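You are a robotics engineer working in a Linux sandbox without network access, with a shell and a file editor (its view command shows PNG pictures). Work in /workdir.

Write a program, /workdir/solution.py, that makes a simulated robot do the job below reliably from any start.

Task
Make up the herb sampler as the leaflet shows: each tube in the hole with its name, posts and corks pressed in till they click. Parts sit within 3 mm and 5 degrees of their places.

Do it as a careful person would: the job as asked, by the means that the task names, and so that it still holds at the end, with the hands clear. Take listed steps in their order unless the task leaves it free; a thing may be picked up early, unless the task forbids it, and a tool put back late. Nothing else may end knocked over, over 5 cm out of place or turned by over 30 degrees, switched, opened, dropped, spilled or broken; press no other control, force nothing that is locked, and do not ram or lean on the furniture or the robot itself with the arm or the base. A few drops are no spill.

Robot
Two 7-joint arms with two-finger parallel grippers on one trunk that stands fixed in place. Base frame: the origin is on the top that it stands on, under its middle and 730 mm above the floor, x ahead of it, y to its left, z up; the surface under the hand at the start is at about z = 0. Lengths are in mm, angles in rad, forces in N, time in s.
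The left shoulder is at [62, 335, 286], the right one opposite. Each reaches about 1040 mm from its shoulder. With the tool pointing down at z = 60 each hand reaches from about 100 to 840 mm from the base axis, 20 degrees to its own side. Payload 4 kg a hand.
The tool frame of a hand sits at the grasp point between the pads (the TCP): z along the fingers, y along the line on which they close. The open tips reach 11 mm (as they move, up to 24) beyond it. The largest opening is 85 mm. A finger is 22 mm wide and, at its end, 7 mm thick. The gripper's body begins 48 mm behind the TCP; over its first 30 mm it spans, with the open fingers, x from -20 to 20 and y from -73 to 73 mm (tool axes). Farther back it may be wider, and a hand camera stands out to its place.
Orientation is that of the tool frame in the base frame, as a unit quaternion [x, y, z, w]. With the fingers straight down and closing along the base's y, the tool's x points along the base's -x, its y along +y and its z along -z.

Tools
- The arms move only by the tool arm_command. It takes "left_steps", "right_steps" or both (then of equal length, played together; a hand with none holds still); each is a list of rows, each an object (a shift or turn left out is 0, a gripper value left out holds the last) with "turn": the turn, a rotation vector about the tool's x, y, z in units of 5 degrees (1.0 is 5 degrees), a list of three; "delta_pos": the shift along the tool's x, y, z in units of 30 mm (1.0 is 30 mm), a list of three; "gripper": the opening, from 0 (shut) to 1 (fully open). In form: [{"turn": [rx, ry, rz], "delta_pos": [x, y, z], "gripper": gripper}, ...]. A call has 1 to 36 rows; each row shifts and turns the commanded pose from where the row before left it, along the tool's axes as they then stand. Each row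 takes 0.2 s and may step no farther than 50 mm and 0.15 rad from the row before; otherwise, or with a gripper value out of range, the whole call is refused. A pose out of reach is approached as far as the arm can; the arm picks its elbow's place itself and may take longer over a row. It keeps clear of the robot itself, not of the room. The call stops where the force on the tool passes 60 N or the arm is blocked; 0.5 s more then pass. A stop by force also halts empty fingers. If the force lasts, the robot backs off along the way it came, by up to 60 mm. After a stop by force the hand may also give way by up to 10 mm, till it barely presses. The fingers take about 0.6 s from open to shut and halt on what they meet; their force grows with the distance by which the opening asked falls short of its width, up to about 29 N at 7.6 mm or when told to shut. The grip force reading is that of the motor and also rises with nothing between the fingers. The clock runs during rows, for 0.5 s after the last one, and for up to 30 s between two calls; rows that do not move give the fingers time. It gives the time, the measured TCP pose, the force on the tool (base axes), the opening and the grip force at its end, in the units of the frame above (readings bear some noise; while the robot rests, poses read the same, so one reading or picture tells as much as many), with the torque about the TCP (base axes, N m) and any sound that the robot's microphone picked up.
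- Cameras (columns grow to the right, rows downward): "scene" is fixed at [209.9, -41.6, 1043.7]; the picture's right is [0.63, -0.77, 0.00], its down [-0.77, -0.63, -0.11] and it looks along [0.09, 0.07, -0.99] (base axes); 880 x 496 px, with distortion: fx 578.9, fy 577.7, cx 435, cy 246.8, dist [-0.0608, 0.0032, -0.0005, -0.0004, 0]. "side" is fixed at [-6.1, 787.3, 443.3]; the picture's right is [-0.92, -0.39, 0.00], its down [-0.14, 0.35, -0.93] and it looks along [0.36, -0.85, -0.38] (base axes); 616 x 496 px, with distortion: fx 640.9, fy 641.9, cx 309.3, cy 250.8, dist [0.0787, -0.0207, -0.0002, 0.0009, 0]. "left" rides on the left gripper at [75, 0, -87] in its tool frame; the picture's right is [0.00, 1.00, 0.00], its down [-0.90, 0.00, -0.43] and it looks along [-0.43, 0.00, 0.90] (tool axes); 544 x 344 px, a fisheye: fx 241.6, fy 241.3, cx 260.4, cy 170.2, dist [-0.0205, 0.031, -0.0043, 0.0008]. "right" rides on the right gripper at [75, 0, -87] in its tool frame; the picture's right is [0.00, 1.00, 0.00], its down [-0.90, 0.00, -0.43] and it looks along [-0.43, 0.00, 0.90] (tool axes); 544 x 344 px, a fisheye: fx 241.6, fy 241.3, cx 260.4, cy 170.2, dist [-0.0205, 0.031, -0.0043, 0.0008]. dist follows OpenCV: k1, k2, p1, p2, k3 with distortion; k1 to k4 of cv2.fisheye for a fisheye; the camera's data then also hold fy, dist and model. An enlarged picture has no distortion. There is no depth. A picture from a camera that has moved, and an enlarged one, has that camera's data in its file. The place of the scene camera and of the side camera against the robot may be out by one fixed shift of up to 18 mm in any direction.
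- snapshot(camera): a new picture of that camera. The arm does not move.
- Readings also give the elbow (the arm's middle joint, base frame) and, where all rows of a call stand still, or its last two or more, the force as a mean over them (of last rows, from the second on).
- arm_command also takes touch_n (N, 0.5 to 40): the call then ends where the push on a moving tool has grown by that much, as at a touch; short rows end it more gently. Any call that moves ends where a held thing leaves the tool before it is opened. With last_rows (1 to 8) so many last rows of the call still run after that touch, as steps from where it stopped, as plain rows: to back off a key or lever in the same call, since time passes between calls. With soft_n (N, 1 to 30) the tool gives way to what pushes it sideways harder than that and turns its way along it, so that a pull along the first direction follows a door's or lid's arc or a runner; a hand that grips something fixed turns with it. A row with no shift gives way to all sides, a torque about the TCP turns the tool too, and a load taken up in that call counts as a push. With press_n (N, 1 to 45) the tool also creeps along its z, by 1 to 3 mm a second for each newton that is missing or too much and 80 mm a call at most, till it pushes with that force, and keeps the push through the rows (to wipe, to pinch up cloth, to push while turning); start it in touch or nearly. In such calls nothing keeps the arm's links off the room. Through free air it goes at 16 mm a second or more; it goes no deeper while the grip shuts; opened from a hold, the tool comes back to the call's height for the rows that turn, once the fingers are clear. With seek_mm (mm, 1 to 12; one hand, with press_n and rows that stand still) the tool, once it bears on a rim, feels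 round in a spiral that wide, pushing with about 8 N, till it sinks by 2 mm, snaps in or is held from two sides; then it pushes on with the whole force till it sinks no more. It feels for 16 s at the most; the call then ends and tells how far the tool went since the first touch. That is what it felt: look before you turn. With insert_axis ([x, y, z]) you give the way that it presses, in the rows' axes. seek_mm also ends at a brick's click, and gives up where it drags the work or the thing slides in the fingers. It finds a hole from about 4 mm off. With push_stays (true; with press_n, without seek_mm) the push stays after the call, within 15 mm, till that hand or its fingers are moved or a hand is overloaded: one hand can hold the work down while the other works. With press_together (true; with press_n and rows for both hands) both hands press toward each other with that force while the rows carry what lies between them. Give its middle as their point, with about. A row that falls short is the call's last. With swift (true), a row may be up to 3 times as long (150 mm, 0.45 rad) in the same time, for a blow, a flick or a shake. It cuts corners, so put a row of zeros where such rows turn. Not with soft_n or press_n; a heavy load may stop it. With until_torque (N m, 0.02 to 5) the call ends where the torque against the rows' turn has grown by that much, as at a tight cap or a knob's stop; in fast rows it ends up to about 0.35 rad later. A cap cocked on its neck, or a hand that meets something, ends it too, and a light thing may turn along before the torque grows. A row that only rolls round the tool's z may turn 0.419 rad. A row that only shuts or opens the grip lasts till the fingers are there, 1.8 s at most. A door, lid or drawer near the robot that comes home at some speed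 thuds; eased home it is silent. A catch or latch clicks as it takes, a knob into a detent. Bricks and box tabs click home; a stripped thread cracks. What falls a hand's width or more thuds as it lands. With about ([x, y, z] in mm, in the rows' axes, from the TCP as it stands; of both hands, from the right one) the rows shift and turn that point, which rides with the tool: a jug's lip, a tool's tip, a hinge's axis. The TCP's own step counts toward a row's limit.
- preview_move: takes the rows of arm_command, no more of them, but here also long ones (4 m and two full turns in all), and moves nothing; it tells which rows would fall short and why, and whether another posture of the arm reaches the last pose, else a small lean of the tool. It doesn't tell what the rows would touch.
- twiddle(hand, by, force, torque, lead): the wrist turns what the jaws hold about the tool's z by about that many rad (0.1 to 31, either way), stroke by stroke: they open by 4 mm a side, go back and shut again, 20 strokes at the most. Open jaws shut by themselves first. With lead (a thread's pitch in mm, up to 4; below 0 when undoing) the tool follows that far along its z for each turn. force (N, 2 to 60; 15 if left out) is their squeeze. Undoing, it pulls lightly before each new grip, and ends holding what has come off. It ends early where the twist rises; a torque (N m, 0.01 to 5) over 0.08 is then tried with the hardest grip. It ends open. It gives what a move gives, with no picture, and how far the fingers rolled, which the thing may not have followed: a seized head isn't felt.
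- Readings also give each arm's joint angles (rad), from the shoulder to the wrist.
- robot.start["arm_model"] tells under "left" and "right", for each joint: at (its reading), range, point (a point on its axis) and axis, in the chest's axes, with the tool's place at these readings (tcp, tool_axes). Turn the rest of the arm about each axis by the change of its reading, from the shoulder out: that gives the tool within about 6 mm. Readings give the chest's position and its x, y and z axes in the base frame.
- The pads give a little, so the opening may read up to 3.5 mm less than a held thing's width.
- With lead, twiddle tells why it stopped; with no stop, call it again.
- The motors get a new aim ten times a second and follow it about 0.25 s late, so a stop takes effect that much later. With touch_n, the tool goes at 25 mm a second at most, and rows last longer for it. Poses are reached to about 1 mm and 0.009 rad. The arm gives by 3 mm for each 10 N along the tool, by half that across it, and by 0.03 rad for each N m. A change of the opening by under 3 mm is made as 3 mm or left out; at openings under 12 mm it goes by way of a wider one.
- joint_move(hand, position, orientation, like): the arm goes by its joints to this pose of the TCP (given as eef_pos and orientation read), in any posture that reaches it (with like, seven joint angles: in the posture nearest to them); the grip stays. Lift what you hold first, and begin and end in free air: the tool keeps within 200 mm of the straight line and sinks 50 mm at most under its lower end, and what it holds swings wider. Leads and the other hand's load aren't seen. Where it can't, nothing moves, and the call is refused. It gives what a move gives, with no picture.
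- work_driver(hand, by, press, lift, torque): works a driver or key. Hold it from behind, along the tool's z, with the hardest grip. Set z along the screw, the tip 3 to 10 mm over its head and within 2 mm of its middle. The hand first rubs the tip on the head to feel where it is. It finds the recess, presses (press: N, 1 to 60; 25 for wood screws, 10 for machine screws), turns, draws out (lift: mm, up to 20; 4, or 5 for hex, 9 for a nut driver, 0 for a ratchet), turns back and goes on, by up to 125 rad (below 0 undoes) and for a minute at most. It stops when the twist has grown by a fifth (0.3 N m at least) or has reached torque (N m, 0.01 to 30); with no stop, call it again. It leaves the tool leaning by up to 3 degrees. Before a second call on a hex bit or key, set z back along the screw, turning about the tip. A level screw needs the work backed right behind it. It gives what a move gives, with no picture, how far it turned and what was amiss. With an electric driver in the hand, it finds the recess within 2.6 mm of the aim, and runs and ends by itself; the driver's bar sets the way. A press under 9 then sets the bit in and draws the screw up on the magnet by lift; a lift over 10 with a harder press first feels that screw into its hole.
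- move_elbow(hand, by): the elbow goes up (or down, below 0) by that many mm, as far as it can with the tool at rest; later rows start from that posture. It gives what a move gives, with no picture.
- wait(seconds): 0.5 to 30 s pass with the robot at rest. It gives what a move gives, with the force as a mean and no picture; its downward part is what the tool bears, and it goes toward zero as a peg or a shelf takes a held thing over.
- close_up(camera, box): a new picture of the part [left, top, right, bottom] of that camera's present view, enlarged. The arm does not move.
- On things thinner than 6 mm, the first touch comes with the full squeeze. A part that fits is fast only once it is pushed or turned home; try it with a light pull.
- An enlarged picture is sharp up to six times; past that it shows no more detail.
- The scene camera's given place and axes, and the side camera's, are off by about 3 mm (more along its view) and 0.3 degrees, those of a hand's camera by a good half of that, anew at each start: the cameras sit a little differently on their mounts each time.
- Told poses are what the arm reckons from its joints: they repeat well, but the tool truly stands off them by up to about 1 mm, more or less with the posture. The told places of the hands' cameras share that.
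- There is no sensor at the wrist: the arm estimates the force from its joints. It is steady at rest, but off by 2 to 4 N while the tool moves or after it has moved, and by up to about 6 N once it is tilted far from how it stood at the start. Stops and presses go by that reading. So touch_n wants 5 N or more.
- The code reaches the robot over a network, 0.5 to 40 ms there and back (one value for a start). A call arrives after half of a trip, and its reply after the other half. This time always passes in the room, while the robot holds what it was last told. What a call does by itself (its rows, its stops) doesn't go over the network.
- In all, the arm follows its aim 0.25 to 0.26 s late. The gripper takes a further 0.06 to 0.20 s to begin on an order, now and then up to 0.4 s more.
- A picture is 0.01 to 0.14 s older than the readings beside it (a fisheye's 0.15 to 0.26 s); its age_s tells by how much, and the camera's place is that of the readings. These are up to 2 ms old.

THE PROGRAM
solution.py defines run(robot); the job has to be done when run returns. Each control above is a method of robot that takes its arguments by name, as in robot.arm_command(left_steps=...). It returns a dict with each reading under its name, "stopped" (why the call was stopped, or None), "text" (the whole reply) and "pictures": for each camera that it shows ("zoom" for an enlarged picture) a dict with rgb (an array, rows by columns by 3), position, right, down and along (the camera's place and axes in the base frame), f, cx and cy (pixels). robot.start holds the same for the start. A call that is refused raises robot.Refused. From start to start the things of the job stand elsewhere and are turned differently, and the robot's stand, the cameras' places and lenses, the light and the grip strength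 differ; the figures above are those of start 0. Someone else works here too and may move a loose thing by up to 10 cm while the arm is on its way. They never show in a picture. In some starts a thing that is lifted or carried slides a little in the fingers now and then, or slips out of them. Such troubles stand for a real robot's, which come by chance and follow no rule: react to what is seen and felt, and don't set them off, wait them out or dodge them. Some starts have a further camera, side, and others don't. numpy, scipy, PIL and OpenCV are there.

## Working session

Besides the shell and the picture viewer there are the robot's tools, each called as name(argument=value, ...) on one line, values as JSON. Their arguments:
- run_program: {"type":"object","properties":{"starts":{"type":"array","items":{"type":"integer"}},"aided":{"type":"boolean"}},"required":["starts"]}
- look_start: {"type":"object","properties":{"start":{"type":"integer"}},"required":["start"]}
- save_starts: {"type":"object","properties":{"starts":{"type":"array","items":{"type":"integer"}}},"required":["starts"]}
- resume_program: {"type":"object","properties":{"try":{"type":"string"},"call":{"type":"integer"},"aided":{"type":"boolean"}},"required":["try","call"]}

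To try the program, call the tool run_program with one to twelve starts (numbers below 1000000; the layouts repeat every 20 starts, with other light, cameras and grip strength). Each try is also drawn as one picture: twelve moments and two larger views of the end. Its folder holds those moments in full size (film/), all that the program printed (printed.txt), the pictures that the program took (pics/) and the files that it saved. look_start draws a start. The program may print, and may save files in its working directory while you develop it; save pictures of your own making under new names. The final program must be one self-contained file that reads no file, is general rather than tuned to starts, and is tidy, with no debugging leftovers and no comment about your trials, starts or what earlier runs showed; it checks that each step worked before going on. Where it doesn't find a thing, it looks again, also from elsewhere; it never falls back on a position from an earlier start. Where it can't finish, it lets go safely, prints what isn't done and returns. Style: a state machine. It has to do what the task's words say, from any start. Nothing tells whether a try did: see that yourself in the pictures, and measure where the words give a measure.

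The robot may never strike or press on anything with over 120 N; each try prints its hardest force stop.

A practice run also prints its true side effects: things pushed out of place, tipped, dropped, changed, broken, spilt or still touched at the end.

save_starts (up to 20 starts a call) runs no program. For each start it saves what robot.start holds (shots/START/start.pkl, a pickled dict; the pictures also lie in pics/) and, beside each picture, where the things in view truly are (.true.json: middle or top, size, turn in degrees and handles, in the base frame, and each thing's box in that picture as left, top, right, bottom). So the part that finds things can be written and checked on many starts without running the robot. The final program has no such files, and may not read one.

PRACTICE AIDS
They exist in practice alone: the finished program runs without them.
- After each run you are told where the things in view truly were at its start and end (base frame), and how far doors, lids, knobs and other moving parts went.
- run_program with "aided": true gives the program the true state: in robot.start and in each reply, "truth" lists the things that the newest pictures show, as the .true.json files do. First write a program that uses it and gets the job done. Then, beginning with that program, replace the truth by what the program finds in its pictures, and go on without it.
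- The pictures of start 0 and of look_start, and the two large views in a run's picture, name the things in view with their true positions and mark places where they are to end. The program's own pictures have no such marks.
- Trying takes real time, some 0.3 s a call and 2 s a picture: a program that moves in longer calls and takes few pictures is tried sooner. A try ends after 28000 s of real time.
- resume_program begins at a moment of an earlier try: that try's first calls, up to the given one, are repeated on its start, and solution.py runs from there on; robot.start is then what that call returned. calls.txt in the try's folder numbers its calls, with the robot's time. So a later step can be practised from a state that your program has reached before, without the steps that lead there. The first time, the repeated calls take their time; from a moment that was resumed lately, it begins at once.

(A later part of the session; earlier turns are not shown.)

```bash
cd /workdir && cat src/f_job.py
```

```text
# ---------------------------------------------------------------- the job

# The least scores that count: of a part from afar and from close by, of one in the rack that
# is expected there and of one that isn't, and of the rack itself.
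FOUND, CONFIRMED, STILL_SEATED, NEWLY_SEATED, RACK_FOUND = 0.46, 0.4, 0.33, 0.45, 0.52
PLAIN = 0.55    # the score from which there is no need to look for a better match
MOST_TROUBLES, MOST_ROUNDS = 30, 150
# What is looked for, round by round: the kinds of parts, the grid of the search, the least score.
STOCKTAKING = (([TEMPLATES[RAIL]], 2.5, FOUND + 0.2), ([FALLEN[RAIL]], 2.5, FOUND + 0.1),
               ([TEMPLATES[TUBE]], 1.2, FOUND + 0.06),
               ([TEMPLATES[TUBE] + FALLEN[TUBE]], 2.4, FOUND),
               ([TEMPLATES[POST], TEMPLATES[CORK]], 1.2, FOUND))
LOOKOUT = Pose([300, 0, 470], tool_axes(0))
SEARCH_PLACES = list(itertools.product(range(-520, 521, 260), (270, 70, -130, -250), [0]))
POKES = [0 * X] + [radius * heading(yaw) for radius, step in ((1.2, 90), (2.4, 45))
                   for yaw in range(0, 360, step)]


class Job:
    """The state machine. Each state is a method that returns the next state.

    set_up -> survey -> calibrate -> choose -> approach -> grasp -> carry -> insert -> press
    and back to choose, till nothing is left: -> finish. A part that needs another grasp goes
    carry -> set_down -> choose, one that is hemmed in approach -> nudge -> survey, and a tube
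    that sits badly grasp -> straighten. After each kind of part comes choose -> inspect, for
    one that is missing choose -> search, and after any trouble recover -> survey.
    """

    def __init__(self, robot):
        self.robot, self.room = robot, Room()
        self.room.arms = [Arm(robot, name, self.room) for name in ('left', 'right')]
        self.planner = Planner(self.room)
        self.arm = self.room.arms[0]
        self.palettes = {}
        self.plan = self.placing = self.part = self.origin = None
        self.doubts = []        # things that a closer look did not bear out
        self.lenience = 0.0     # how much lower a score will do, once the search has failed
        self.hint = None        # where a missing part is likely to be
        self.surveyed = self.searched = self.inspected = self.grasped = False
        self.trouble = None
        self.troubles = self.rounds = self.looks = self.misses = 0

    def run(self):
        state = self.set_up
        while state and self.troubles < MOST_TROUBLES + 3:
            try:
                state = state()
            except Exception as trouble:    # whatever it is, the arm must not be left as it is
                print(f'{state.__name__}: {trouble}')
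                if isinstance(trouble, Dropped):
                    self.hint = trouble.thing.pose.p
                self.trouble, self.troubles = trouble, self.troubles + 1
                state = self.recover if self.troubles < MOST_TROUBLES else self.finish
        for shape, seats in SEATS.items():
            left = len(seats) - sum(thing.done for thing in self.room.all(shape))
            if left:
                print(f'Not done: {left} of {len(seats)} {shape.name}s not in place.')

    # -- helpers

    def use(self, arm):
        """Go on with an arm while the other one stands aside."""
        if arm is not self.arm:
            self.arm.park()
        self.arm = arm
        return arm

    def park_both(self):
        for arm in sorted(self.room.arms, key=lambda arm: arm is not self.arm):
            arm.park()

    def table_picture(self, by_hand=False):
        """The whole table, by the scene camera or by a hand held high."""
        self.park_both()
        if by_hand:
            self.arm.travel(LOOKOUT)
            return self.arm.look().picture
        return self.robot.snapshot(camera='scene')['pictures']['scene']

    def missing(self, shape):
        held = sum(arm.load is not None and arm.load.shape is shape for arm in self.room.arms)
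        return len(SEATS[shape]) - len(self.room.all(shape)) - held

    def due(self):
        """The parts whose turn it is."""
        for shape in SEATS:
            things = [thing for thing in self.room.all(shape)
                      if not thing.done and self.room.free_seats(shape, thing)]
            if things or shape in (POST, RAIL) and self.missing(shape):
                return things
        return []

    def sightings(self, view, camera, templates, area, cell, count, but=None):
        """What may be parts like the templates, other than the things that are known."""
        palette, shape = self.palettes[camera], templates[0][0].shape
        others = [thing for thing in self.room.rivals(shape) if thing is not but]

        def plausible(thing):
            empty = shape is TUBE and thing.is_fallen and not palette.shows_herbs(view, thing)
            return not empty and not explained(view, thing, others)
        found = candidates(view, self.room, templates, area, cell, count, plausible)
        return [palette.judged(view, thing) for thing in filter(plausible, found)]

    def take_stock(self, view, camera, area):
        """Add the missing parts that a picture shows in an area. Parts that were barely made out
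        before give way to those that show better."""
        room = self.room
        for kinds, cell, least in STOCKTAKING:
            kinds = {templates[0][0].shape: templates for templates in kinds}
            if not any(map(self.missing, kinds)):
                continue
            found = [thing for shape in kinds for thing in room.all(shape)
                     if thing.seat is None and thing.score < PLAIN]
            room.things = [thing for thing in room.things if thing not in found]
            for shape in filter(self.missing, kinds):
                count = self.missing(shape) + 4
                for thing in self.sightings(view, camera, kinds[shape], area, cell, count):
                    thing.score -= 0.12 * sum(norm(doubt.pose.p - thing.pose.p) < 12
                                              for doubt in self.doubts if doubt.shape is shape)
                    found += [thing] * bool(thing.score > least - self.lenience)
            for thing in sorted(found, key=lambda thing: -thing.score):
                rivals = room.rivals(thing.shape)
                if self.missing(thing.shape) and not explained(view, thing, rivals):
                    room.things.append(thing)

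    def name_tubes(self):
        """Pair the tubes that aren't in place with the labels of their colours."""
        placed = {tube.seat for tube in self.room.all(TUBE) if tube.done}
        herbs = [number for number in range(len(TUBE_HOLES)) if number not in placed]
        tubes = [tube for tube in self.room.all(TUBE) + [self.arm.load]
                 if tube and tube.shape is TUBE and not tube.done]
        if tubes:
            for i, j in zip(*linear_sum_assignment([tube.hues[herbs] for tube in tubes])):
                tubes[i].herb = herbs[j]

    def recognise(self, view, thing):
        """The part that a close look shows at or near where a thing was thought to be. A cork
        also matches fairly well the wrong way up, and the rail a hole or two aside."""
        shape, camera = thing.shape, self.arm.name
        guesses = [settled(view, self.room, thing.at(thing.pose.moved(lift * UP)), 2.6)
                   for lift in ((0, -12, 12) if thing.is_fallen else (0,))]
        weak = best_of(guesses).score < PLAIN
        if thing.seat is None and (weak or shape in (CORK, RAIL)):
            templates = TEMPLATES[shape] + FALLEN.get(shape, []) * bool(weak)
            area = around(thing.pose.p, 100 if shape is RAIL else 22)
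            guesses += self.sightings(view, camera, templates, area, max(0.8, shape.size / 55), 2,
                                      thing)
        return best_of(self.palettes[camera].judged(view, settled(view, self.room, guess, 1))
                       for guess in guesses)

    def go_in(self):
        """Along the fingers to the planned pose, feeling the last of the way."""
        plan = self.plan
        arm = self.use(plan.arm)
        arm.travel(plan.back(HOVER), plan.opening)
        arm.move(plan.back(32))
        if arm.feel(plan.tool, 10, 4) and norm(arm.pose.p - plan.tool.p) > 2.5:
            arm.shunned.append(plan.tool)
            arm.move(plan.back(HOVER))
            raise Trouble(f'the fingers met something on the way to the {plan.thing.shape.name}')

    def held(self):
        return self.arm.load.at(self.arm.pose @ self.arm.load.pose)

    def measure_load(self):
        """See how the part sits in the fingers: it may have slid down or swung round, or have
        been gripped elsewhere along its length than was planned."""
        arm = self.arm
        view = arm.look([self.held(), self.held().at(self.held().pose.moved(-20 * UP))], 12)
        held, (x, y, z) = self.held(), arm.pose.R.T
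        turn = min(3, 120 / held.shape.size)

        def tried(pose, size):
            ways = freedoms([size * x, 0.4 * y, size * z], [size * turn * y, 0.3 * x, 0.3 * z])
            return fit([view], held.at(pose), ways, 3 * size)
        stayed = tried(held.pose, 1)
        poses = [held.pose.moved(-slide * UP) for slide in (0, 7, 14, 21, 28)]
        if stayed.score < FOUND:
            poses += [pose.moved(0, np.radians(k * turn) * y)
                      for pose in poses[:3] for k in (-12, -6, 6, 12)]
        if stayed.score < FOUND or held.shape is RAIL:
            # On the camera's side the rail's end is out of view, and one hole is like the next.
            away = held.lengthwise * np.copysign(1, -held.lengthwise @ x)
            poses += [held.pose.moved(shift * away)
                      for shift in np.arange(-21, 0.75 * held.shape.size, 7)]
        slid = best_of(tried(pose, 2.5) for pose in poses)
        seen = tried(slid.pose, 1) if slid.score > stayed.score + 0.04 else stayed
        if held.shape in (TUBE, CORK):
            grip = arm.pose.world(fingertip(arm.opening) * UP)
            seen = seen.at(steadied(held.pose, seen.pose, grip, view.pose.p))
        if seen.score > 0.35:
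            arm.load = seen.at(arm.pose.inverse() @ seen.pose)
            if held.shape is TUBE:
                arm.load.hues = held.hues + self.palettes[arm.name].judged(view, seen).hues
                self.name_tubes()

    def aim(self):
        """Where the held part has to go, as the camera of its hand sees the rack."""
        room, held, number = self.room, self.held(), self.placing.seat
        view = self.arm.look(room.rack(), 8)
        base = sure_of(rack_seen(view, room, 5, [held]), RACK_FOUND, 'rack')
        turn = base.pose.R @ room.base.pose.R.T
        room.move_rack(base.pose)
        place = room.seat(held.shape, number).p
        if held.shape is CORK:
            place = self.tube_mouth(number) + (CORK.top - HANDLING[CORK].sink + 0.5) * UP
        return Pose(place, turn @ self.placing.target.R)

    def tube_mouth(self, number):
        """A tube has some play in the rack: see where its mouth is."""
        tube = next(tube for tube in self.room.all(TUBE) if tube.seat == number)
        hiding = balls_of(part for part in self.room.rack()[1:] + [self.held()] if part is not tube)
        view = self.arm.look([Thing(CORK, tube.pose.moved(z * UP)) for z in (28, 48)], 8)
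        swings = [np.r_[v, np.cross(UP, v) / TUBE.top] for v in (X, Y)]
        ways = np.vstack([freedoms([0.5 * X, 0.5 * Y, 0.4 * UP]), swings])
        return sure_of(fit([view], tube, ways, 4, hiding), 0.3, 'tube').pose.world(TUBE.top * UP)

    def check_seat(self, shape, number):
        """Bring what is believed of a seat into line with a close look at it."""
        room, arm = self.room, self.arm
        part = next((thing for thing in room.all(shape) if thing.seat == number), None)
        if not (shape in (RAIL, TUBE) if part else
                self.missing(shape) and number in room.free_seats(shape)):
            return
        seated = Thing(shape, room.seat(shape, number), seat=number)
        view = arm.look([seated], 16)
        hiding = balls_of(thing for thing in room.rack() if thing is not part and
                          (thing.shape is not TUBE or thing.seat != number or shape is RAIL))
        turn = min(1.5, 100 / shape.size)
        ways = freedoms([1.2 * X, 1.2 * Y, 2 * UP], [turn * X, turn * Y])
        home, *high = (fit([view], seated.at(seated.pose.moved(lift * UP)), ways, 5, hiding)
                       for lift in (0, 6, 12))
        seen = self.palettes[arm.name].judged(view, best_of(
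            [replace(home, score=home.score + 0.03)] + high))
        if part:
            room.things.remove(part)
        if seen.score > (STILL_SEATED if part else NEWLY_SEATED):
            sits = seen.pose.p[2] - seated.pose.p[2] < 3
            seen.hues = seen.hues + (part or seated).hues
            seen.done = sits and (shape is RAIL or shape is TUBE and np.argmin(seen.hues) == number)
            room.things.append(seen.at(seated.pose if sits else seen.pose))

    def let_go(self, pose, seat=None, done=False):
        """Open the hand, note where the part now is, and rise clear of it."""
        arm = self.arm
        self.part, arm.load = replace(arm.load, pose=pose, seat=seat, done=done), None
        self.room.things.append(self.part)
        arm.grip(HANDLING[self.part.shape].width + WIDE_GAP)
        arm.rise(50)
        self.part.done |= seat is not None and self.heard_click()

    def heard_click(self):
        clicked, self.room.clicked = self.room.clicked, False
        return clicked

    # -- states

    def set_up(self):
        """Find the board with its cups and rings, the leaflet and the base; after a failure,
        with another camera."""
        room, picture = self.room, self.table_picture(by_hand=self.troubles % 2 == 1)
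        board = sure_of(find_board(View(picture)), FOUND, 'board')
        fix = Pose((BOARD.top - board.pose.p[2]) * UP)
        view, board = View(picture, fix), board.at(fix @ board.pose)
        room.board, leaflet = board, sure_of(find_leaflet(view, board), RACK_FOUND, 'leaflet')
        base = best_of(candidates(view, room, TEMPLATES[BASE], WORK_AREA, 2.5, 3))
        base = sure_of(base, RACK_FOUND, 'base')
        room.base = max((base, base.at(base.pose @ Pose(R=leaning(180)))),
                        key=lambda turned: np.ptp(Palette(view, turned).labels))
        room.things = [room.base, leaflet] + [
            Thing(shape, board.pose @ Pose([*place, BOARD.top + shape.top]))
            for shape, places in ((CUP, CUP_PLACES), (RING, RING_PLACES)) for place in places]
        return self.survey

    def survey(self):
        """Find the rack and the loose parts; the board tells how far the scene camera is out."""
        room, picture = self.room, overview(self.robot, View(self.table_picture()))
        board = board_seen(View(picture), room.board)
        whole = View(picture, Pose(room.board.pose.p - board.pose.p))
        base = find_rack(whole, room, 130)
        if base.score > RACK_FOUND:
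            room.move_rack(base.pose)
        self.palettes.setdefault('scene', Palette(whole, room.base))
        before = [thing for thing in room.things if thing.shape in SEATS and thing.seat is None]
        room.things = [thing for thing in room.things if thing not in before]
        self.take_stock(whole, 'scene', WORK_AREA)
        for new, old in itertools.product(room.all(POST), before):
            if old.shape is POST and new.seat is None and norm(new.pose.p - old.pose.p) < 20:
                new.pose, new.top_known = same_way_up(new.pose, old.pose), old.top_known
        self.surveyed, self.searched, self.inspected = True, False, False
        return self.calibrate

    def calibrate(self):
        """Learn from views of the base how each hand's camera sits, and where the board is for
        the hands."""
        room = self.room
        for arm in [arm for arm in room.arms if arm.name not in self.palettes]:
            self.use(arm)
            arm.mount_error, tools, sightings = Pose(), [], []
            for yaw in (0, np.copysign(90, arm.rest[1]), 180):
                arm.travel(Pose(room.base.pose.p + [30, 0, 160], tool_axes(yaw)), FULL_OPENING)
                view = arm.look([room.base], 30)
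                base = find_rack(view, room, 36)
                base = fit([view], base, freedoms(4 * np.eye(3), 0.3 * np.eye(3)), 8)
                sightings.append(sure_of(base, 0.6, 'base').pose)
                tools.append(arm.pose)
            arm.mount_error = mount_error(tools, sightings)
            bases = [tool @ arm.mount_error @ tool.inverse() @ seen
                     for tool, seen in zip(tools, sightings)]
            if max(norm(base.p - bases[-1].p) for base in bases) > 2.5:
                raise Trouble('the base moved while it was measured')
            view, board = arm.look(), room.board
            for reach in (24, 5):
                ways = freedoms([reach / 2 * X, reach / 2 * Y], [0.3 * UP])
                board = fit([view], board, ways, reach)
            shift = Pose(board.pose.p - room.board.pose.p)
            room.board = board
            for thing in room.things:
                thing.pose = shift @ thing.pose
            room.move_rack(bases[-1])
            self.palettes[arm.name] = Palette(arm.look([room.base]), room.base)
        return self.choose

    def choose(self):
        """Pick the next part, the hand and the grasp."""
        room = self.room
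        self.name_tubes()
        self.rounds += 1
        if self.rounds > MOST_ROUNDS:
            return self.finish
        if self.arm.load:
            return self.carry
        due, missing = self.due(), any(map(self.missing, SEATS))
        new_stage = not due or self.part and self.part.shape is not due[0].shape
        if not self.inspected and (new_stage or missing and not self.searched):
            return self.inspect
        if missing and not self.searched:
            return self.search
        if not due and missing and self.lenience < 0.14:
            self.lenience, self.doubts = self.lenience + 0.05, []
            return self.survey
        if not due:
            return self.finish
        for self.part in due:
            if self.part.shape in (POST, CORK) and self.part.seat is not None and (
                    self.part.pose.axis[2] > 0):
                return self.press
        self.plan = self.planner.next_step(due)
        if not self.plan:
            self.doubts += due
            raise Trouble(f'there is no way to grasp a {due[0].shape.name}')
        self.looks = self.misses = 0
        return self.approach

    def inspect(self):
        """See from the side whether the parts in the rack sit right, and whether a missing one
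        has come to lie in its seat."""
        room, arm = self.room, self.arm
        if self.grasped:
            tools = [Pose(room.base.pose.world(80 * UP), room.base.pose.R @ tool_axes(yaw, -15)) @
                     Pose([25, 0, -135]) for yaw in (90, -90)]
            arm.travel(tools[np.argmin(arm.costs(tools, FULL_OPENING))], FULL_OPENING)
            base = rack_seen(arm.look(room.rack()), room, 5)
            if base.score > RACK_FOUND or not self.surveyed:    # else something lies on it
                room.move_rack(sure_of(base, RACK_FOUND, 'rack').pose)
            for shape, seats in SEATS.items():
                for number in range(len(seats)):
                    self.check_seat(shape, number)
        self.inspected = True
        return self.choose

    def search(self):
        """Look for missing parts with the hands' cameras, the likeliest places first."""
        room = self.room
        if self.hint is None:
            self.hint = room.board.pose.world([260 if self.missing(TUBE) else -260, 0, 0])
        middles = room.board.pose.world(SEARCH_PLACES)
        for middle in sorted([self.hint, *middles], key=lambda p: norm((p - self.hint)[:2])):
            arm = self.use(min(room.arms, key=lambda arm: norm(arm.rest - middle)))
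            tool = arm.pick_yaw(np.r_[middle[:2], 300]) @ Pose(-25 * X)
            if np.isinf(arm.costs([tool], FULL_OPENING)[0]) or not arm.gets_to(tool, FULL_OPENING):
                continue
            frame = Thing(Plate('area', (260, 260, 40)), Pose([*middle[:2], 20]))
            self.take_stock(arm.look([frame]), arm.name, around(middle, 135))
            if not any(map(self.missing, SEATS)):
                break
        self.park_both()
        self.hint, self.searched = None, True
        return self.choose

    def approach(self):
        """Hover over the part, measure it, and plan the grasp again."""
        arm, thing = self.use(self.plan.arm), self.plan.thing
        self.doubts.append(thing)
        arm.travel(self.plan.back(HOVER), self.plan.opening)
        seen = self.recognise(arm.look([thing], 28), thing)
        if seen.score < CONFIRMED - self.lenience:
            self.hint, thing.seat = thing.pose.p, None
            raise Trouble(f'the {thing.shape.name} is not where it was')
        self.doubts.pop()
        thing.pose = same_way_up(seen.pose, thing.pose) if thing.shape is POST else seen.pose
        thing.score, thing.hues = seen.score, thing.hues + seen.hues
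        self.name_tubes()
        self.plan = self.planner.next_step([thing])
        if not self.plan or self.plan.thing is not thing:
            return self.choose
        if self.plan.nudge is not None:
            return self.nudge
        self.looks += 1
        gap, angle = self.plan.arm.pose.apart(self.plan.back(HOVER))
        return self.grasp if self.looks > 2 or gap < 40 and angle < 35 else self.approach

    def nudge(self):
        """Make room round a part that the fingers can't get at, and see what came of it."""
        self.go_in()
        self.arm.feel(self.plan.tool.moved(self.plan.nudge), 10, 4)
        self.arm.rise(HOVER)
        return self.survey

    def grasp(self):
        """Bring the fingers round the part, shut them and lift it."""
        self.grasped, self.surveyed, self.inspected, self.room.clicked = True, False, False, False
        self.go_in()
        plan, arm = self.plan, self.arm
        tool, handling = arm.pose, HANDLING[plan.thing.shape]
        arm.grip(0)
        if not -4.5 < arm.opening - handling.width < 3:
            self.doubts += [plan.thing] * bool(plan.thing.score < PLAIN)
            arm.grip(plan.opening)
            arm.move(plan.back(HOVER))
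            raise Trouble(f'the fingers did not get hold of the {plan.thing.shape.name}')
        place = tool.local(plan.thing.pose.p) * [1, 0, 1]
        swing = rotation(rotation_vector(tool.R.T @ plan.tool.R) * Y)
        arm.load = replace(plan.load, pose=Pose(place, swing @ plan.load.pose.R), seat=None)
        arm.load_width = arm.opening
        self.room.things.remove(plan.thing)
        self.origin = self.held().pose
        if plan.thing.shape is TUBE and plan.thing.seat is not None:
            return self.straighten
        arm.rise(45)
        if plan.thing.shape is POST and plan.thing.seat is not None and rack_seen(
                arm.look(self.room.rack()), self.room, 5, [self.held()]).score < 0.3:
            arm.feel(tool, 8, 2)
            self.let_go(self.room.seat(POST, plan.thing.seat), plan.thing.seat, True)
            raise Trouble('the post is fast after all: the base came up with it')
        return self.carry

    def straighten(self):
        """A tube that leans in the rack would lift the rail with it: set it upright first, and
        if the seat is its own, push it home from there."""
        arm, number, handling = self.arm, self.plan.thing.seat, HANDLING[TUBE]
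        seat = Pose(self.room.seat(TUBE, number).p, leaning(tool_angles(arm.pose.R)[0]))
        upright = seat.moved((self.origin.p[2] - seat.p[2] + 2) * UP)
        arm.move(upright @ arm.load.pose.inverse())
        if number == arm.load.herb and arm.push(seat @ arm.load.pose.inverse(),
                                                handling.push) < handling.slack:
            self.let_go(seat, number, True)
            return self.choose
        arm.rise(handling.sink)
        return self.carry

    def carry(self):
        """Bring the part to above where it goes, and see how it sits in the fingers."""
        arm = self.arm
        self.placing = (self.planner.best_placing(arm, self.misses > 3) or
                        Placing(0, self.origin, None))
        tool = self.placing.target @ arm.load.pose.inverse()
        above, beside = (40, 0) if self.placing.seat is None else HANDLING[arm.load.shape].outlook
        arm.travel(tool.moved(above * UP + np.copysign(beside, tool.R[0, 1]) * tool.R[:, 1]))
        before = arm.load
        self.measure_load()
        if max(before.pose.apart(arm.load.pose)) > 6 or arm.load.herb != before.herb:
            return self.choose
        return self.set_down if self.placing.seat is None else self.insert

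    def set_down(self):
        """Put the part on a free spot, to take it anew."""
        arm = self.arm
        tool = self.placing.target @ arm.load.pose.inverse()
        arm.move(tool.moved(12 * UP))
        arm.feel(tool.moved(-0.5 * UP), 7, 1.5)
        self.let_go(self.placing.target)
        return self.choose

    def insert(self):
        """Lower the part into its seat; where it lands on the rim, try a little to the side."""
        arm, shape, number = self.arm, self.arm.load.shape, self.placing.seat
        handling = HANDLING[shape]
        home = self.aim() @ arm.load.pose.inverse()
        arm.move(home.moved((handling.sink + 18) * UP))
        for offset in POKES[:1 + 4 * self.misses]:
            aimed = home.moved(offset)
            for height in (9, 3):
                arm.move(aimed.moved((handling.sink + height) * UP))
            short = arm.push(aimed, handling.push)
            if self.room.clicked or -4 < short < handling.slack:
                self.let_go(self.room.seat(shape, number), number, shape in (RAIL, TUBE))
                return self.choose
            arm.move(aimed.moved((handling.sink + 9) * UP))
            if short < 0:
                break
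        self.misses += 1
        return self.choose

    def press(self):
        """Press a post or a cork with the shut fingers till it clicks. A post that won't click
        stands upside down."""
        arm, part = self.arm, self.part
        place = part.pose.p + (part.shape.top + fingertip(0)) * UP
        tool = arm.pick_yaw(place + 20 * UP).moved(-20 * UP)
        arm.travel(tool.moved(25 * UP), 0)
        for force in (24,) if part.shape is POST else (26, 36):
            arm.move(tool.moved(8 * UP))
            there = arm.push(tool, force) > -5
            if self.room.clicked or not there:
                break
        arm.rise(40)
        if there and self.heard_click():
            part.done = True
        elif there and part.shape is POST:
            part.pose, part.top_known = part.pose @ Pose(R=leaning(0, 180)), True
        else:
            self.room.things.remove(part)
            raise Trouble(f'the {part.shape.name} did not click')
        return self.choose

    def recover(self):
        """Get clear of everything and look again, unless a part only needs another way."""
        arm = self.arm
        if arm.load and isinstance(self.trouble, NoWay) and self.misses < 7:
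            self.misses += 2
            return self.choose
        if not arm.load:
            arm.grip(min(arm.opening + WIDE_GAP, FULL_OPENING))
        if arm.pose.p[2] < 200:
            arm.rise(60)
        return self.survey if self.room.base else self.set_up

    def finish(self):
        """Put back what a hand still holds, and take the hands away."""
        arm = self.arm
        if arm.load:
            if self.troubles <= MOST_TROUBLES:
                arm.travel((self.origin @ arm.load.pose.inverse()).moved(45 * UP))
            arm.feel(arm.pose.moved(-arm.pose.p[2] * UP), 8, 3)
            self.let_go(self.held().pose)
        self.park_both()
        return None


def run(robot):
    Job(robot).run()
```

```bash
cd /workdir && cat src/b_vision.py; cat dev/dv.py
```

```text
# ---------------------------------------------------------------- seeing

COLOUR_AXES = np.array([[0.3, 0.5, 0.2], [2.4, -2.4, 0.0], [0.9, 0.9, -1.8]], np.float32)
LINEAR_LIGHT = (np.arange(256, dtype=np.float32) / 255) ** np.float32(2.2)
FAINT_EDGE = 0.13
STRIP = 96      # rows of cells that are worked on at a time, to save memory
NO_BALLS = np.zeros((0, 4))


def sample(image, pixels):
    pixels = pixels.astype(np.float32)
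    return cv2.remap(image, pixels[..., 0], pixels[..., 1], cv2.INTER_LINEAR)


def edge_tensor(rgb, blur):
    """The products xx, xy, yy of the colour gradient, and what they come to at a faint edge."""
    image = cv2.GaussianBlur(cv2.transform(cv2.LUT(rgb, LINEAR_LIGHT), COLOUR_AXES), (0, 0), blur)
    gx, gy = (cv2.Sobel(image, cv2.CV_32F, *order, scale=2.5 * blur / 8)
              for order in ((1, 0), (0, 1)))
    faint = FAINT_EDGE * (image[..., 0] + 0.012)
    return np.dstack([(gx * gx).sum(2), (gx * gy).sum(2), (gy * gy).sum(2), faint * faint])


def edge_across(tensor, nx, ny):
    """The contrast across a direction, and from 0 to 1 how surely an edge runs square to it."""
    xx, xy, yy, faint = np.moveaxis(tensor, -1, 0)
    across = np.maximum(nx * nx * xx + 2 * nx * ny * xy + ny * ny * yy, 0)
    share = across / (xx + yy + 1e-12)
    return np.sqrt(across), across / (across + faint + 1e-12) * share * share * share


class View:
    """A picture and its camera. fix corrects the camera's told pose; blockers are balls
    (x, y, z, radius) that hide what lies behind them."""

    def __init__(self, picture, fix=Pose(), blockers=NO_BALLS):
        self.picture, self.blockers = picture, blockers
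        self.rgb = np.ascontiguousarray(picture['rgb'], np.uint8)
        axes = np.array([picture[name] for name in ('right', 'down', 'along')], float).T
        self.pose = fix @ Pose(picture['position'], axes)
        self.size = np.array(self.rgb.shape[1::-1])
        self.tensor = None

    def project(self, points):
        data = self.picture
        x, y, z = np.moveaxis(self.pose.local(points), -1, 0)
        if data.get('model') == 'fisheye':
            off_axis = np.hypot(x, y) + 1e-9
            angle = np.arctan2(off_axis, z)
            gain = angle * np.polyval(np.r_[data['dist'][::-1], 1], angle ** 2) / off_axis
        else:
            gain = 1 / np.maximum(z, 1)
            if data.get('dist') is not None:
                gain = gain * np.polyval([*data['dist'][1::-1], 1], (x * x + y * y) * gain ** 2)
        return np.stack([x * gain * data['f'] + data['cx'],
                         y * gain * data.get('fy', data['f']) + data['cy']], -1)

    def pixel(self, point):
        """How many mm a pixel spans at a point."""
        return norm(point - self.pose.p) / self.picture['f']

    def holds(self, pixels):
        u, v = np.moveaxis(pixels, -1, 0)
        return (u > 3) & (v > 3) & (u < self.size[0] - 4) & (v < self.size[1] - 4)

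    def covers(self, points):
        return self.holds(self.project(points))

    def shows(self, points, blockers=NO_BALLS):
        balls = np.vstack([self.blockers, blockers])
        rays, centres = points - self.pose.p, balls[:, :3] - self.pose.p
        along = unit(rays) @ centres.T
        depth = balls[:, 3] ** 2 - (centres ** 2).sum(1) + along ** 2
        hidden = (depth > 0) & (along > 0) & (along < norm(rays)[:, None])
        return self.covers(points) & ~hidden.any(1)

    def colours(self, points):
        return sample(self.rgb, self.project(points)[None])[0].astype(float)

    def edges_near(self, points, tangents, reach):
        """For each outline point its normal in the picture, and the offsets (in pixels) and
        strengths of the edges that cross that normal."""
        if self.tensor is None:
            self.tensor = edge_tensor(self.rgb, 1.1)
        pixels = self.project(points)
        normals = unit(self.project(points + 0.1 * tangents) - pixels)[:, ::-1] * [1, -1]
        offsets = np.arange(-np.ceil(reach) - 2, np.ceil(reach) + 3)
        strip = sample(self.tensor, pixels[:, None] + offsets[:, None] * normals[:, None])
        contrast, sure = edge_across(strip, normals[:, :1], normals[:, 1:])
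        before, here, after = contrast[:, :-2], contrast[:, 1:-1], contrast[:, 2:]
        peak = (here > before) & (here >= after)
        shift = 0.5 * (after - before) / np.maximum(2 * here - before - after, 1e-12)
        return normals, offsets[1:-1] + peak * shift, peak * sure[:, 1:-1]


def enlarged(robot, camera, lens, points, margin):
    """A close-up of the part of a camera's present view, lens, that holds the points."""
    points = np.reshape(points, (-1, 3))
    pixels = np.clip(lens.project(points), 0, lens.size)
    border = max(margin / lens.pixel(points.mean(0)), 4)
    low = np.maximum(pixels.min(0) - border, 0)
    high = np.minimum(pixels.max(0) + border, lens.size)
    return robot.close_up(camera=camera, box=[int(v) for v in (*low, *high)])['pictures']['zoom']


def search(view, templates, low, high, cell, least, count):
    """Slide things that stand at x = y = 0 over an area of the table and return the best hits."""
    eye, level = view.pose.p, np.mean([t.pose.p[2] for t in templates])
    outlines = [t.outline(eye - [*(low + high) / 2, 0], 4 * cell)[0] for t in templates]
    relief = max(np.abs(points[:, 2] - level).max() for points in outlines)
    if eye[2] - level < relief + 20:
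        return []
    slant = norm(np.maximum(abs(low - eye[:2]), abs(high - eye[:2]))) / (eye[2] - level)
    radius = max(norm(points[:, :2]).max() for points in outlines)
    rim = int((radius + relief * min(2.4 * slant, 5)) / cell) + 4
    cells = np.ceil((high - low) / cell).astype(int)
    maps = edge_maps(view, low - rim * cell, cells + 2 * rim, cell, level)
    window = int(max(24 / cell, 2 * (eye[2] - level) / relief))
    best, which = np.zeros(cells, np.float32), np.zeros(cells, int)
    for xs, ys in itertools.product(*(np.array_split(np.arange(n), -(-n // window))
                                      for n in cells)):
        anchor = np.r_[low + cell * np.array([xs.mean(), ys.mean()]), 0]
        area = np.s_[xs[0]:xs[-1] + 1, ys[0]:ys[-1] + 1]
        for number, template in enumerate(templates):
            if template.is_end_on(eye - anchor):
                continue
            spots, bins, weights = flat_outline(template, eye - anchor, level, 3 * cell)
            corners = np.clip(np.round(spots / cell).astype(int), -rim, rim) + rim + [xs[0], ys[0]]
            total = np.zeros((len(xs), len(ys)), np.float32)
            for (i, j), k, weight in zip(corners, bins, weights / weights.sum()):
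                cv2.scaleAdd(maps[k, i:i + len(xs), j:j + len(ys)], weight, total, total)
            which[area][total > best[area]] = number
            best[area] = np.maximum(best[area], total)
    peaks = np.argwhere((best >= cv2.dilate(best, np.ones((9, 9)))) & (best > least))
    hits = []
    for i, j in sorted(peaks, key=lambda peak: -best[tuple(peak)])[:count]:
        template = templates[which[i, j]]
        hits.append(template.at(template.pose.moved(np.r_[low + cell * np.array([i, j]), 0])))
    return hits


def edge_maps(view, low, cells, cell, level):
    """The picture laid onto a level plane: how sure an edge is in each of eight directions."""
    fine = int(np.clip(round(cell / view.pixel(np.r_[low + cells * cell / 2, level])), 2, 4))
    maps = np.zeros((8, *cells), np.float32)
    for first in range(0, cells[0], STRIP):
        count = min(STRIP, cells[0] - first)
        xs = low[0] + cell * np.arange(first - 6, first + count + 6)
        plane = np.dstack(np.broadcast_arrays(xs[:, None], low[1] + cell * np.arange(cells[1]),
                                              level))
        pixels = cv2.resize(view.project(plane).astype(np.float32), None, fx=fine, fy=fine)
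        inside = cv2.erode(view.holds(pixels).astype(np.uint8), np.ones((7, 7)))
        tensor = edge_tensor(sample(view.rgb, pixels), 1.0) * inside[..., None]
        for k, angle in enumerate(np.arange(8, dtype=np.float32) * np.float32(np.pi / 8)):
            sure = edge_across(tensor, np.cos(angle), -np.sin(angle))[1]
            sure = cv2.resize(cv2.dilate(sure, np.ones((3, 3))), plane.shape[1::-1],
                              interpolation=cv2.INTER_AREA)
            maps[k, first:first + count] = cv2.GaussianBlur(sure, (0, 0), 0.6)[6:-6]
    return maps


def flat_outline(thing, eye, level, step):
    """A thing's outline as the eye throws it onto a level plane, with each piece's direction."""
    points, tangents, weights = thing.outline(eye, step)
    spots, ahead = ((eye + (p - eye) * (eye[2] - level) / (eye[2] - p[:, 2:]))[:, :2]
                    for p in (points, points + 0.1 * tangents))
    bins = np.round(np.arctan2(*(ahead - spots).T[::-1]) / (np.pi / 8)).astype(int) % 8
    return spots, bins, weights


def freedoms(shifts=(), turns=()):
    """The ways in which a thing may be off, as rows of shift and turn of the likely size."""
    return np.array([np.r_[v, 0, 0, 0] for v in shifts] +
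                    [np.r_[0, 0, 0, np.radians(v)] for v in turns])


def fit(views, thing, ways, reach, blockers=NO_BALLS):
    """Move a thing along the given ways, by about reach at most, till its outline lies on the
    pictures' edges. Returns it with the share of its outline that matched as its score."""
    finest = max(0.12, 0.8 * min(view.pixel(thing.pose.p) for view in views))
    step = np.clip(thing.shape.size / 40, 0.8, 3.0)
    amounts, fitted = np.zeros(len(ways)), thing
    widths = np.geomspace(max(reach / 5, 2 * finest), finest, 4)
    for width in widths:
        wide = width == widths[0]
        parts = [edge_evidence(view, fitted, ways, step, 1.3 * reach if wide else 4 * width, width,
                               blockers) for view in views]
        parts = [part for part in parts if part]
        if not parts:
            return replace(thing, score=0.0)
        change = best_guess(parts, len(ways)) if wide else np.zeros(len(ways))
        for _ in range(5):
            matrix, pull = np.eye(len(ways)), -amounts
            for slopes, offsets, strengths, weights in parts:
                near = strengths * np.exp(-0.5 * (offsets - (slopes @ change)[:, None]) ** 2)
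                share = near * (0.3 * weights / (near.sum(1) + 0.1))[:, None]
                matrix = matrix + slopes.T @ (slopes * share.sum(1)[:, None])
                pull = pull + slopes.T @ (share * offsets).sum(1)
            change = np.linalg.solve(matrix, pull)
        amounts = amounts + change
        fitted = thing.at(thing.pose.moved(*np.split(amounts @ ways, 2)))
    matched = sum(weights @ (strengths * np.exp(-(offsets - (slopes @ change)[:, None]) ** 2 / 8))
                  .max(1) for slopes, offsets, strengths, weights in parts)
    fitted.score = matched / (sum(part[3].sum() for part in parts) + 8)
    return fitted


def edge_evidence(view, thing, ways, step, reach, width, blockers):
    """How each outline point moves with each way, and the edges near it, in units of width."""
    points, tangents, weights = thing.outline(view.pose.p, step)
    seen = view.shows(points, blockers)
    if seen.sum() < 12:
        return None
    points, pixel = points[seen], view.pixel(thing.pose.p)
    normals, offsets, strengths = view.edges_near(points, tangents[seen], reach / pixel)
    motions = ways[:, None, :3] + np.cross(ways[:, None, 3:], points - thing.pose.p)
    slopes = ((view.project(points + 0.01 * motions) - view.project(points)) * normals).sum(2) * 100
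    scale = min(pixel / width, 1.25)
    return slopes.T * scale, offsets * scale, strengths, weights[seen]


def best_guess(parts, size):
    """Of many guesses at how far a thing is off, the one that puts most outline on edges."""
    spread = np.linspace(0, 1.3, 1500)[:, None]
    guesses = spread * np.random.default_rng(0).normal(size=(len(spread), size))
    merit = -0.002 * (guesses ** 2).sum(1) * sum(part[3].sum() for part in parts)
    for slopes, offsets, strengths, weights in parts:
        span = int(2 * np.abs(offsets).max()) + 4
        grid = np.arange(-span, span + 1) / 2
        table = (strengths[:, None] * np.exp(-0.5 * (offsets[:, None] - grid[:, None]) ** 2)).max(2)
        index = np.clip(np.round(2 * guesses @ slopes.T).astype(int) + span, 0, 2 * span)
        merit += table[np.arange(len(table)), index] @ weights
    return guesses[np.argmax(merit)]


def mount_error(tools, sightings):
    """How a hand camera sits off its told place, in the tool's axes, from where the base seemed
    to be at several tool poses."""
    ends = np.outer(POST_HOLES, (1, 0, 0)) + BASE.top * UP
    first = Pose([*sightings[0].p[:2], BOARD_TOP + BASE.top],
                 leaning(azimuth(sightings[0].R[:, 0])))

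    def error(x):
        return Pose(x[:3], rotation(x[3:6]))

    def misfit(x):
        base = first.moved([x[6], x[7], 0], x[8] * UP).world(ends)
        gaps = [(tool @ error(x) @ tool.inverse() @ seen).world(ends) - base
                for tool, seen in zip(tools, sightings)]
        return np.r_[np.ravel(gaps) / 0.25, x[:3] / 4, x[3:6] / 0.004]

    return error(least_squares(misfit, np.zeros(9)).x)
import sys,glob,time,json,os,pickle
sys.path.insert(0,'/workdir'); sys.path.insert(0,'/workdir/dev')
from tools import load,truth,mont
for f in sorted(glob.glob('/workdir/src/[a-z]_*.py')): exec(compile(open(f).read(),f,'exec'))
np.set_printoptions(precision=2,suppress=True,linewidth=200)
def overlay(view,things,s=1,crop=None,step=1.5,blockers=NO_BALLS,col=(255,0,0),im=None):
    if im is None: im=cv2.resize(view.rgb[:,:,::-1],None,fx=s,fy=s,interpolation=cv2.INTER_CUBIC)
    for t in things:
        P,T,w=t.outline(view.pose.p,step); ok=view.shows(P,blockers)
        for u,ww in zip((view.project(P[ok])+.5)*s-.5,w[ok]): cv2.circle(im,(int(u[0]*16),int(u[1]*16)),12,col if ww>.6 else (0,160,0),-1,cv2.LINE_AA,4)
    if crop:
        u=view.project(things[0].pose.p)*s; r=crop/view.pixel(things[0].pose.p)*s
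        im=cv2.getRectSubPix(im,(int(2*r),int(2*r)),(float(u[0]),float(u[1])))
    return im
def desc(t):
    a=t.pose.axis; return '%s %s tilt %.1f az %.1f sc %.2f'%(t.shape.name,t.pose.p,np.degrees(np.arccos(np.clip(a[2],-1,1))),azimuth(a if isinstance(t.shape,Turned) else t.pose.R[:,0]),t.score)
def from_truth(t):
    n=t['name']; c=np.array(t['centre'],float); yaw=t['yaw']
    if 'board' in n: return Thing(BOARD,Pose([*c[:2],5],leaning(90)))
    if 'base' in n: return Thing(BASE,Pose(c,leaning(yaw)))
    if 'rail' in n: return Thing(RAIL,Pose(c,leaning(yaw)))
    if 'leaflet' in n: return Thing(LEAFLET,Pose(c-26*heading(yaw+90),leaning(yaw+90,-62)@leaning(90)))
    if 'tube' in n: return Thing(TUBE,Pose([*c[:2],67.5]))
    if 'post' in n: return Thing(POST,Pose(c,leaning(yaw+90,90)))
    if 'cork' in n: return Thing(CORK,Pose(c,leaning(yaw-90,t['tilt'])))
def data(d):
    D=pickle.load(open(f'/workdir/runs/{d}/data.pkl','rb')); D['things']=[from_truth(t) for t in D['truth']]; return D
def hview(l,err=Pose()):
    T=Pose(*l['tool']); b=carried(hand_balls(l['opening']),*stacked([T]))[0]
    return View(l['picture'],T@err@T.inverse(),b[norm(b[:,:3]-l['picture']['position'])>45])
I3=np.eye(3)
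def calib(D,hand,n=3):
    base=[t for t in D['things'] if t.shape is BASE][0]; T=[];S=[]
    for l in [l for l in D['looks'] if l['tag']=='cal' and l['hand']==hand][:n]:
        v=hview(l); t=fit([v],base,freedoms(4*I3,.3*I3),8); T.append(Pose(*l['tool'])); S.append(t.pose)
    return mount_error(T,S)
def resid(v,t,reach=1.0,step=.7):
    P,T,w=t.outline(v.pose.p,step); ok=v.shows(P); P,T,w=P[ok],T[ok],w[ok]; px=v.pixel(t.pose.p)
    n,o,s=v.edges_near(P,T,reach/px); k=np.argmax(s*np.exp(-(o*px/reach)**2),1); i=np.arange(len(P))
    J=np.stack([((v.project(P+.01*a)-v.project(P))*n).sum(1)*100 for a in t.pose.R.T],1)
    return t.pose.local(P),J,o[i,k],s[i,k]
class FakeRobot:
    def __init__(s,D): s.D=D; s.start={}
    def snapshot(s,camera): return {'pictures':{'scene':s.D['scene']}}
    def close_up(s,camera,box):
        H,W=s.D['scene']['rgb'].shape[:2]
        k=(int((box[0]+box[2])/2//(W/4)),int((box[1]+box[3])/2//(H/4)))
        return {'pictures':{'zoom':s.D['tiles'].get(k) or next(iter(s.D['tiles'].values()))}}
def sdata(d):
    D=pickle.load(open(f'/workdir/runs/{d}/data.pkl','rb')); names=[t['name'] for t in D['truth']]
    D['truth']+= [t for t in D['truth0'] if t['name'] not in names]
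    D['things']=[from_truth(t) for t in D['truth']]; return D
RUNS=sorted(os.path.basename(p) for p in glob.glob('/workdir/runs/017_*'))
```

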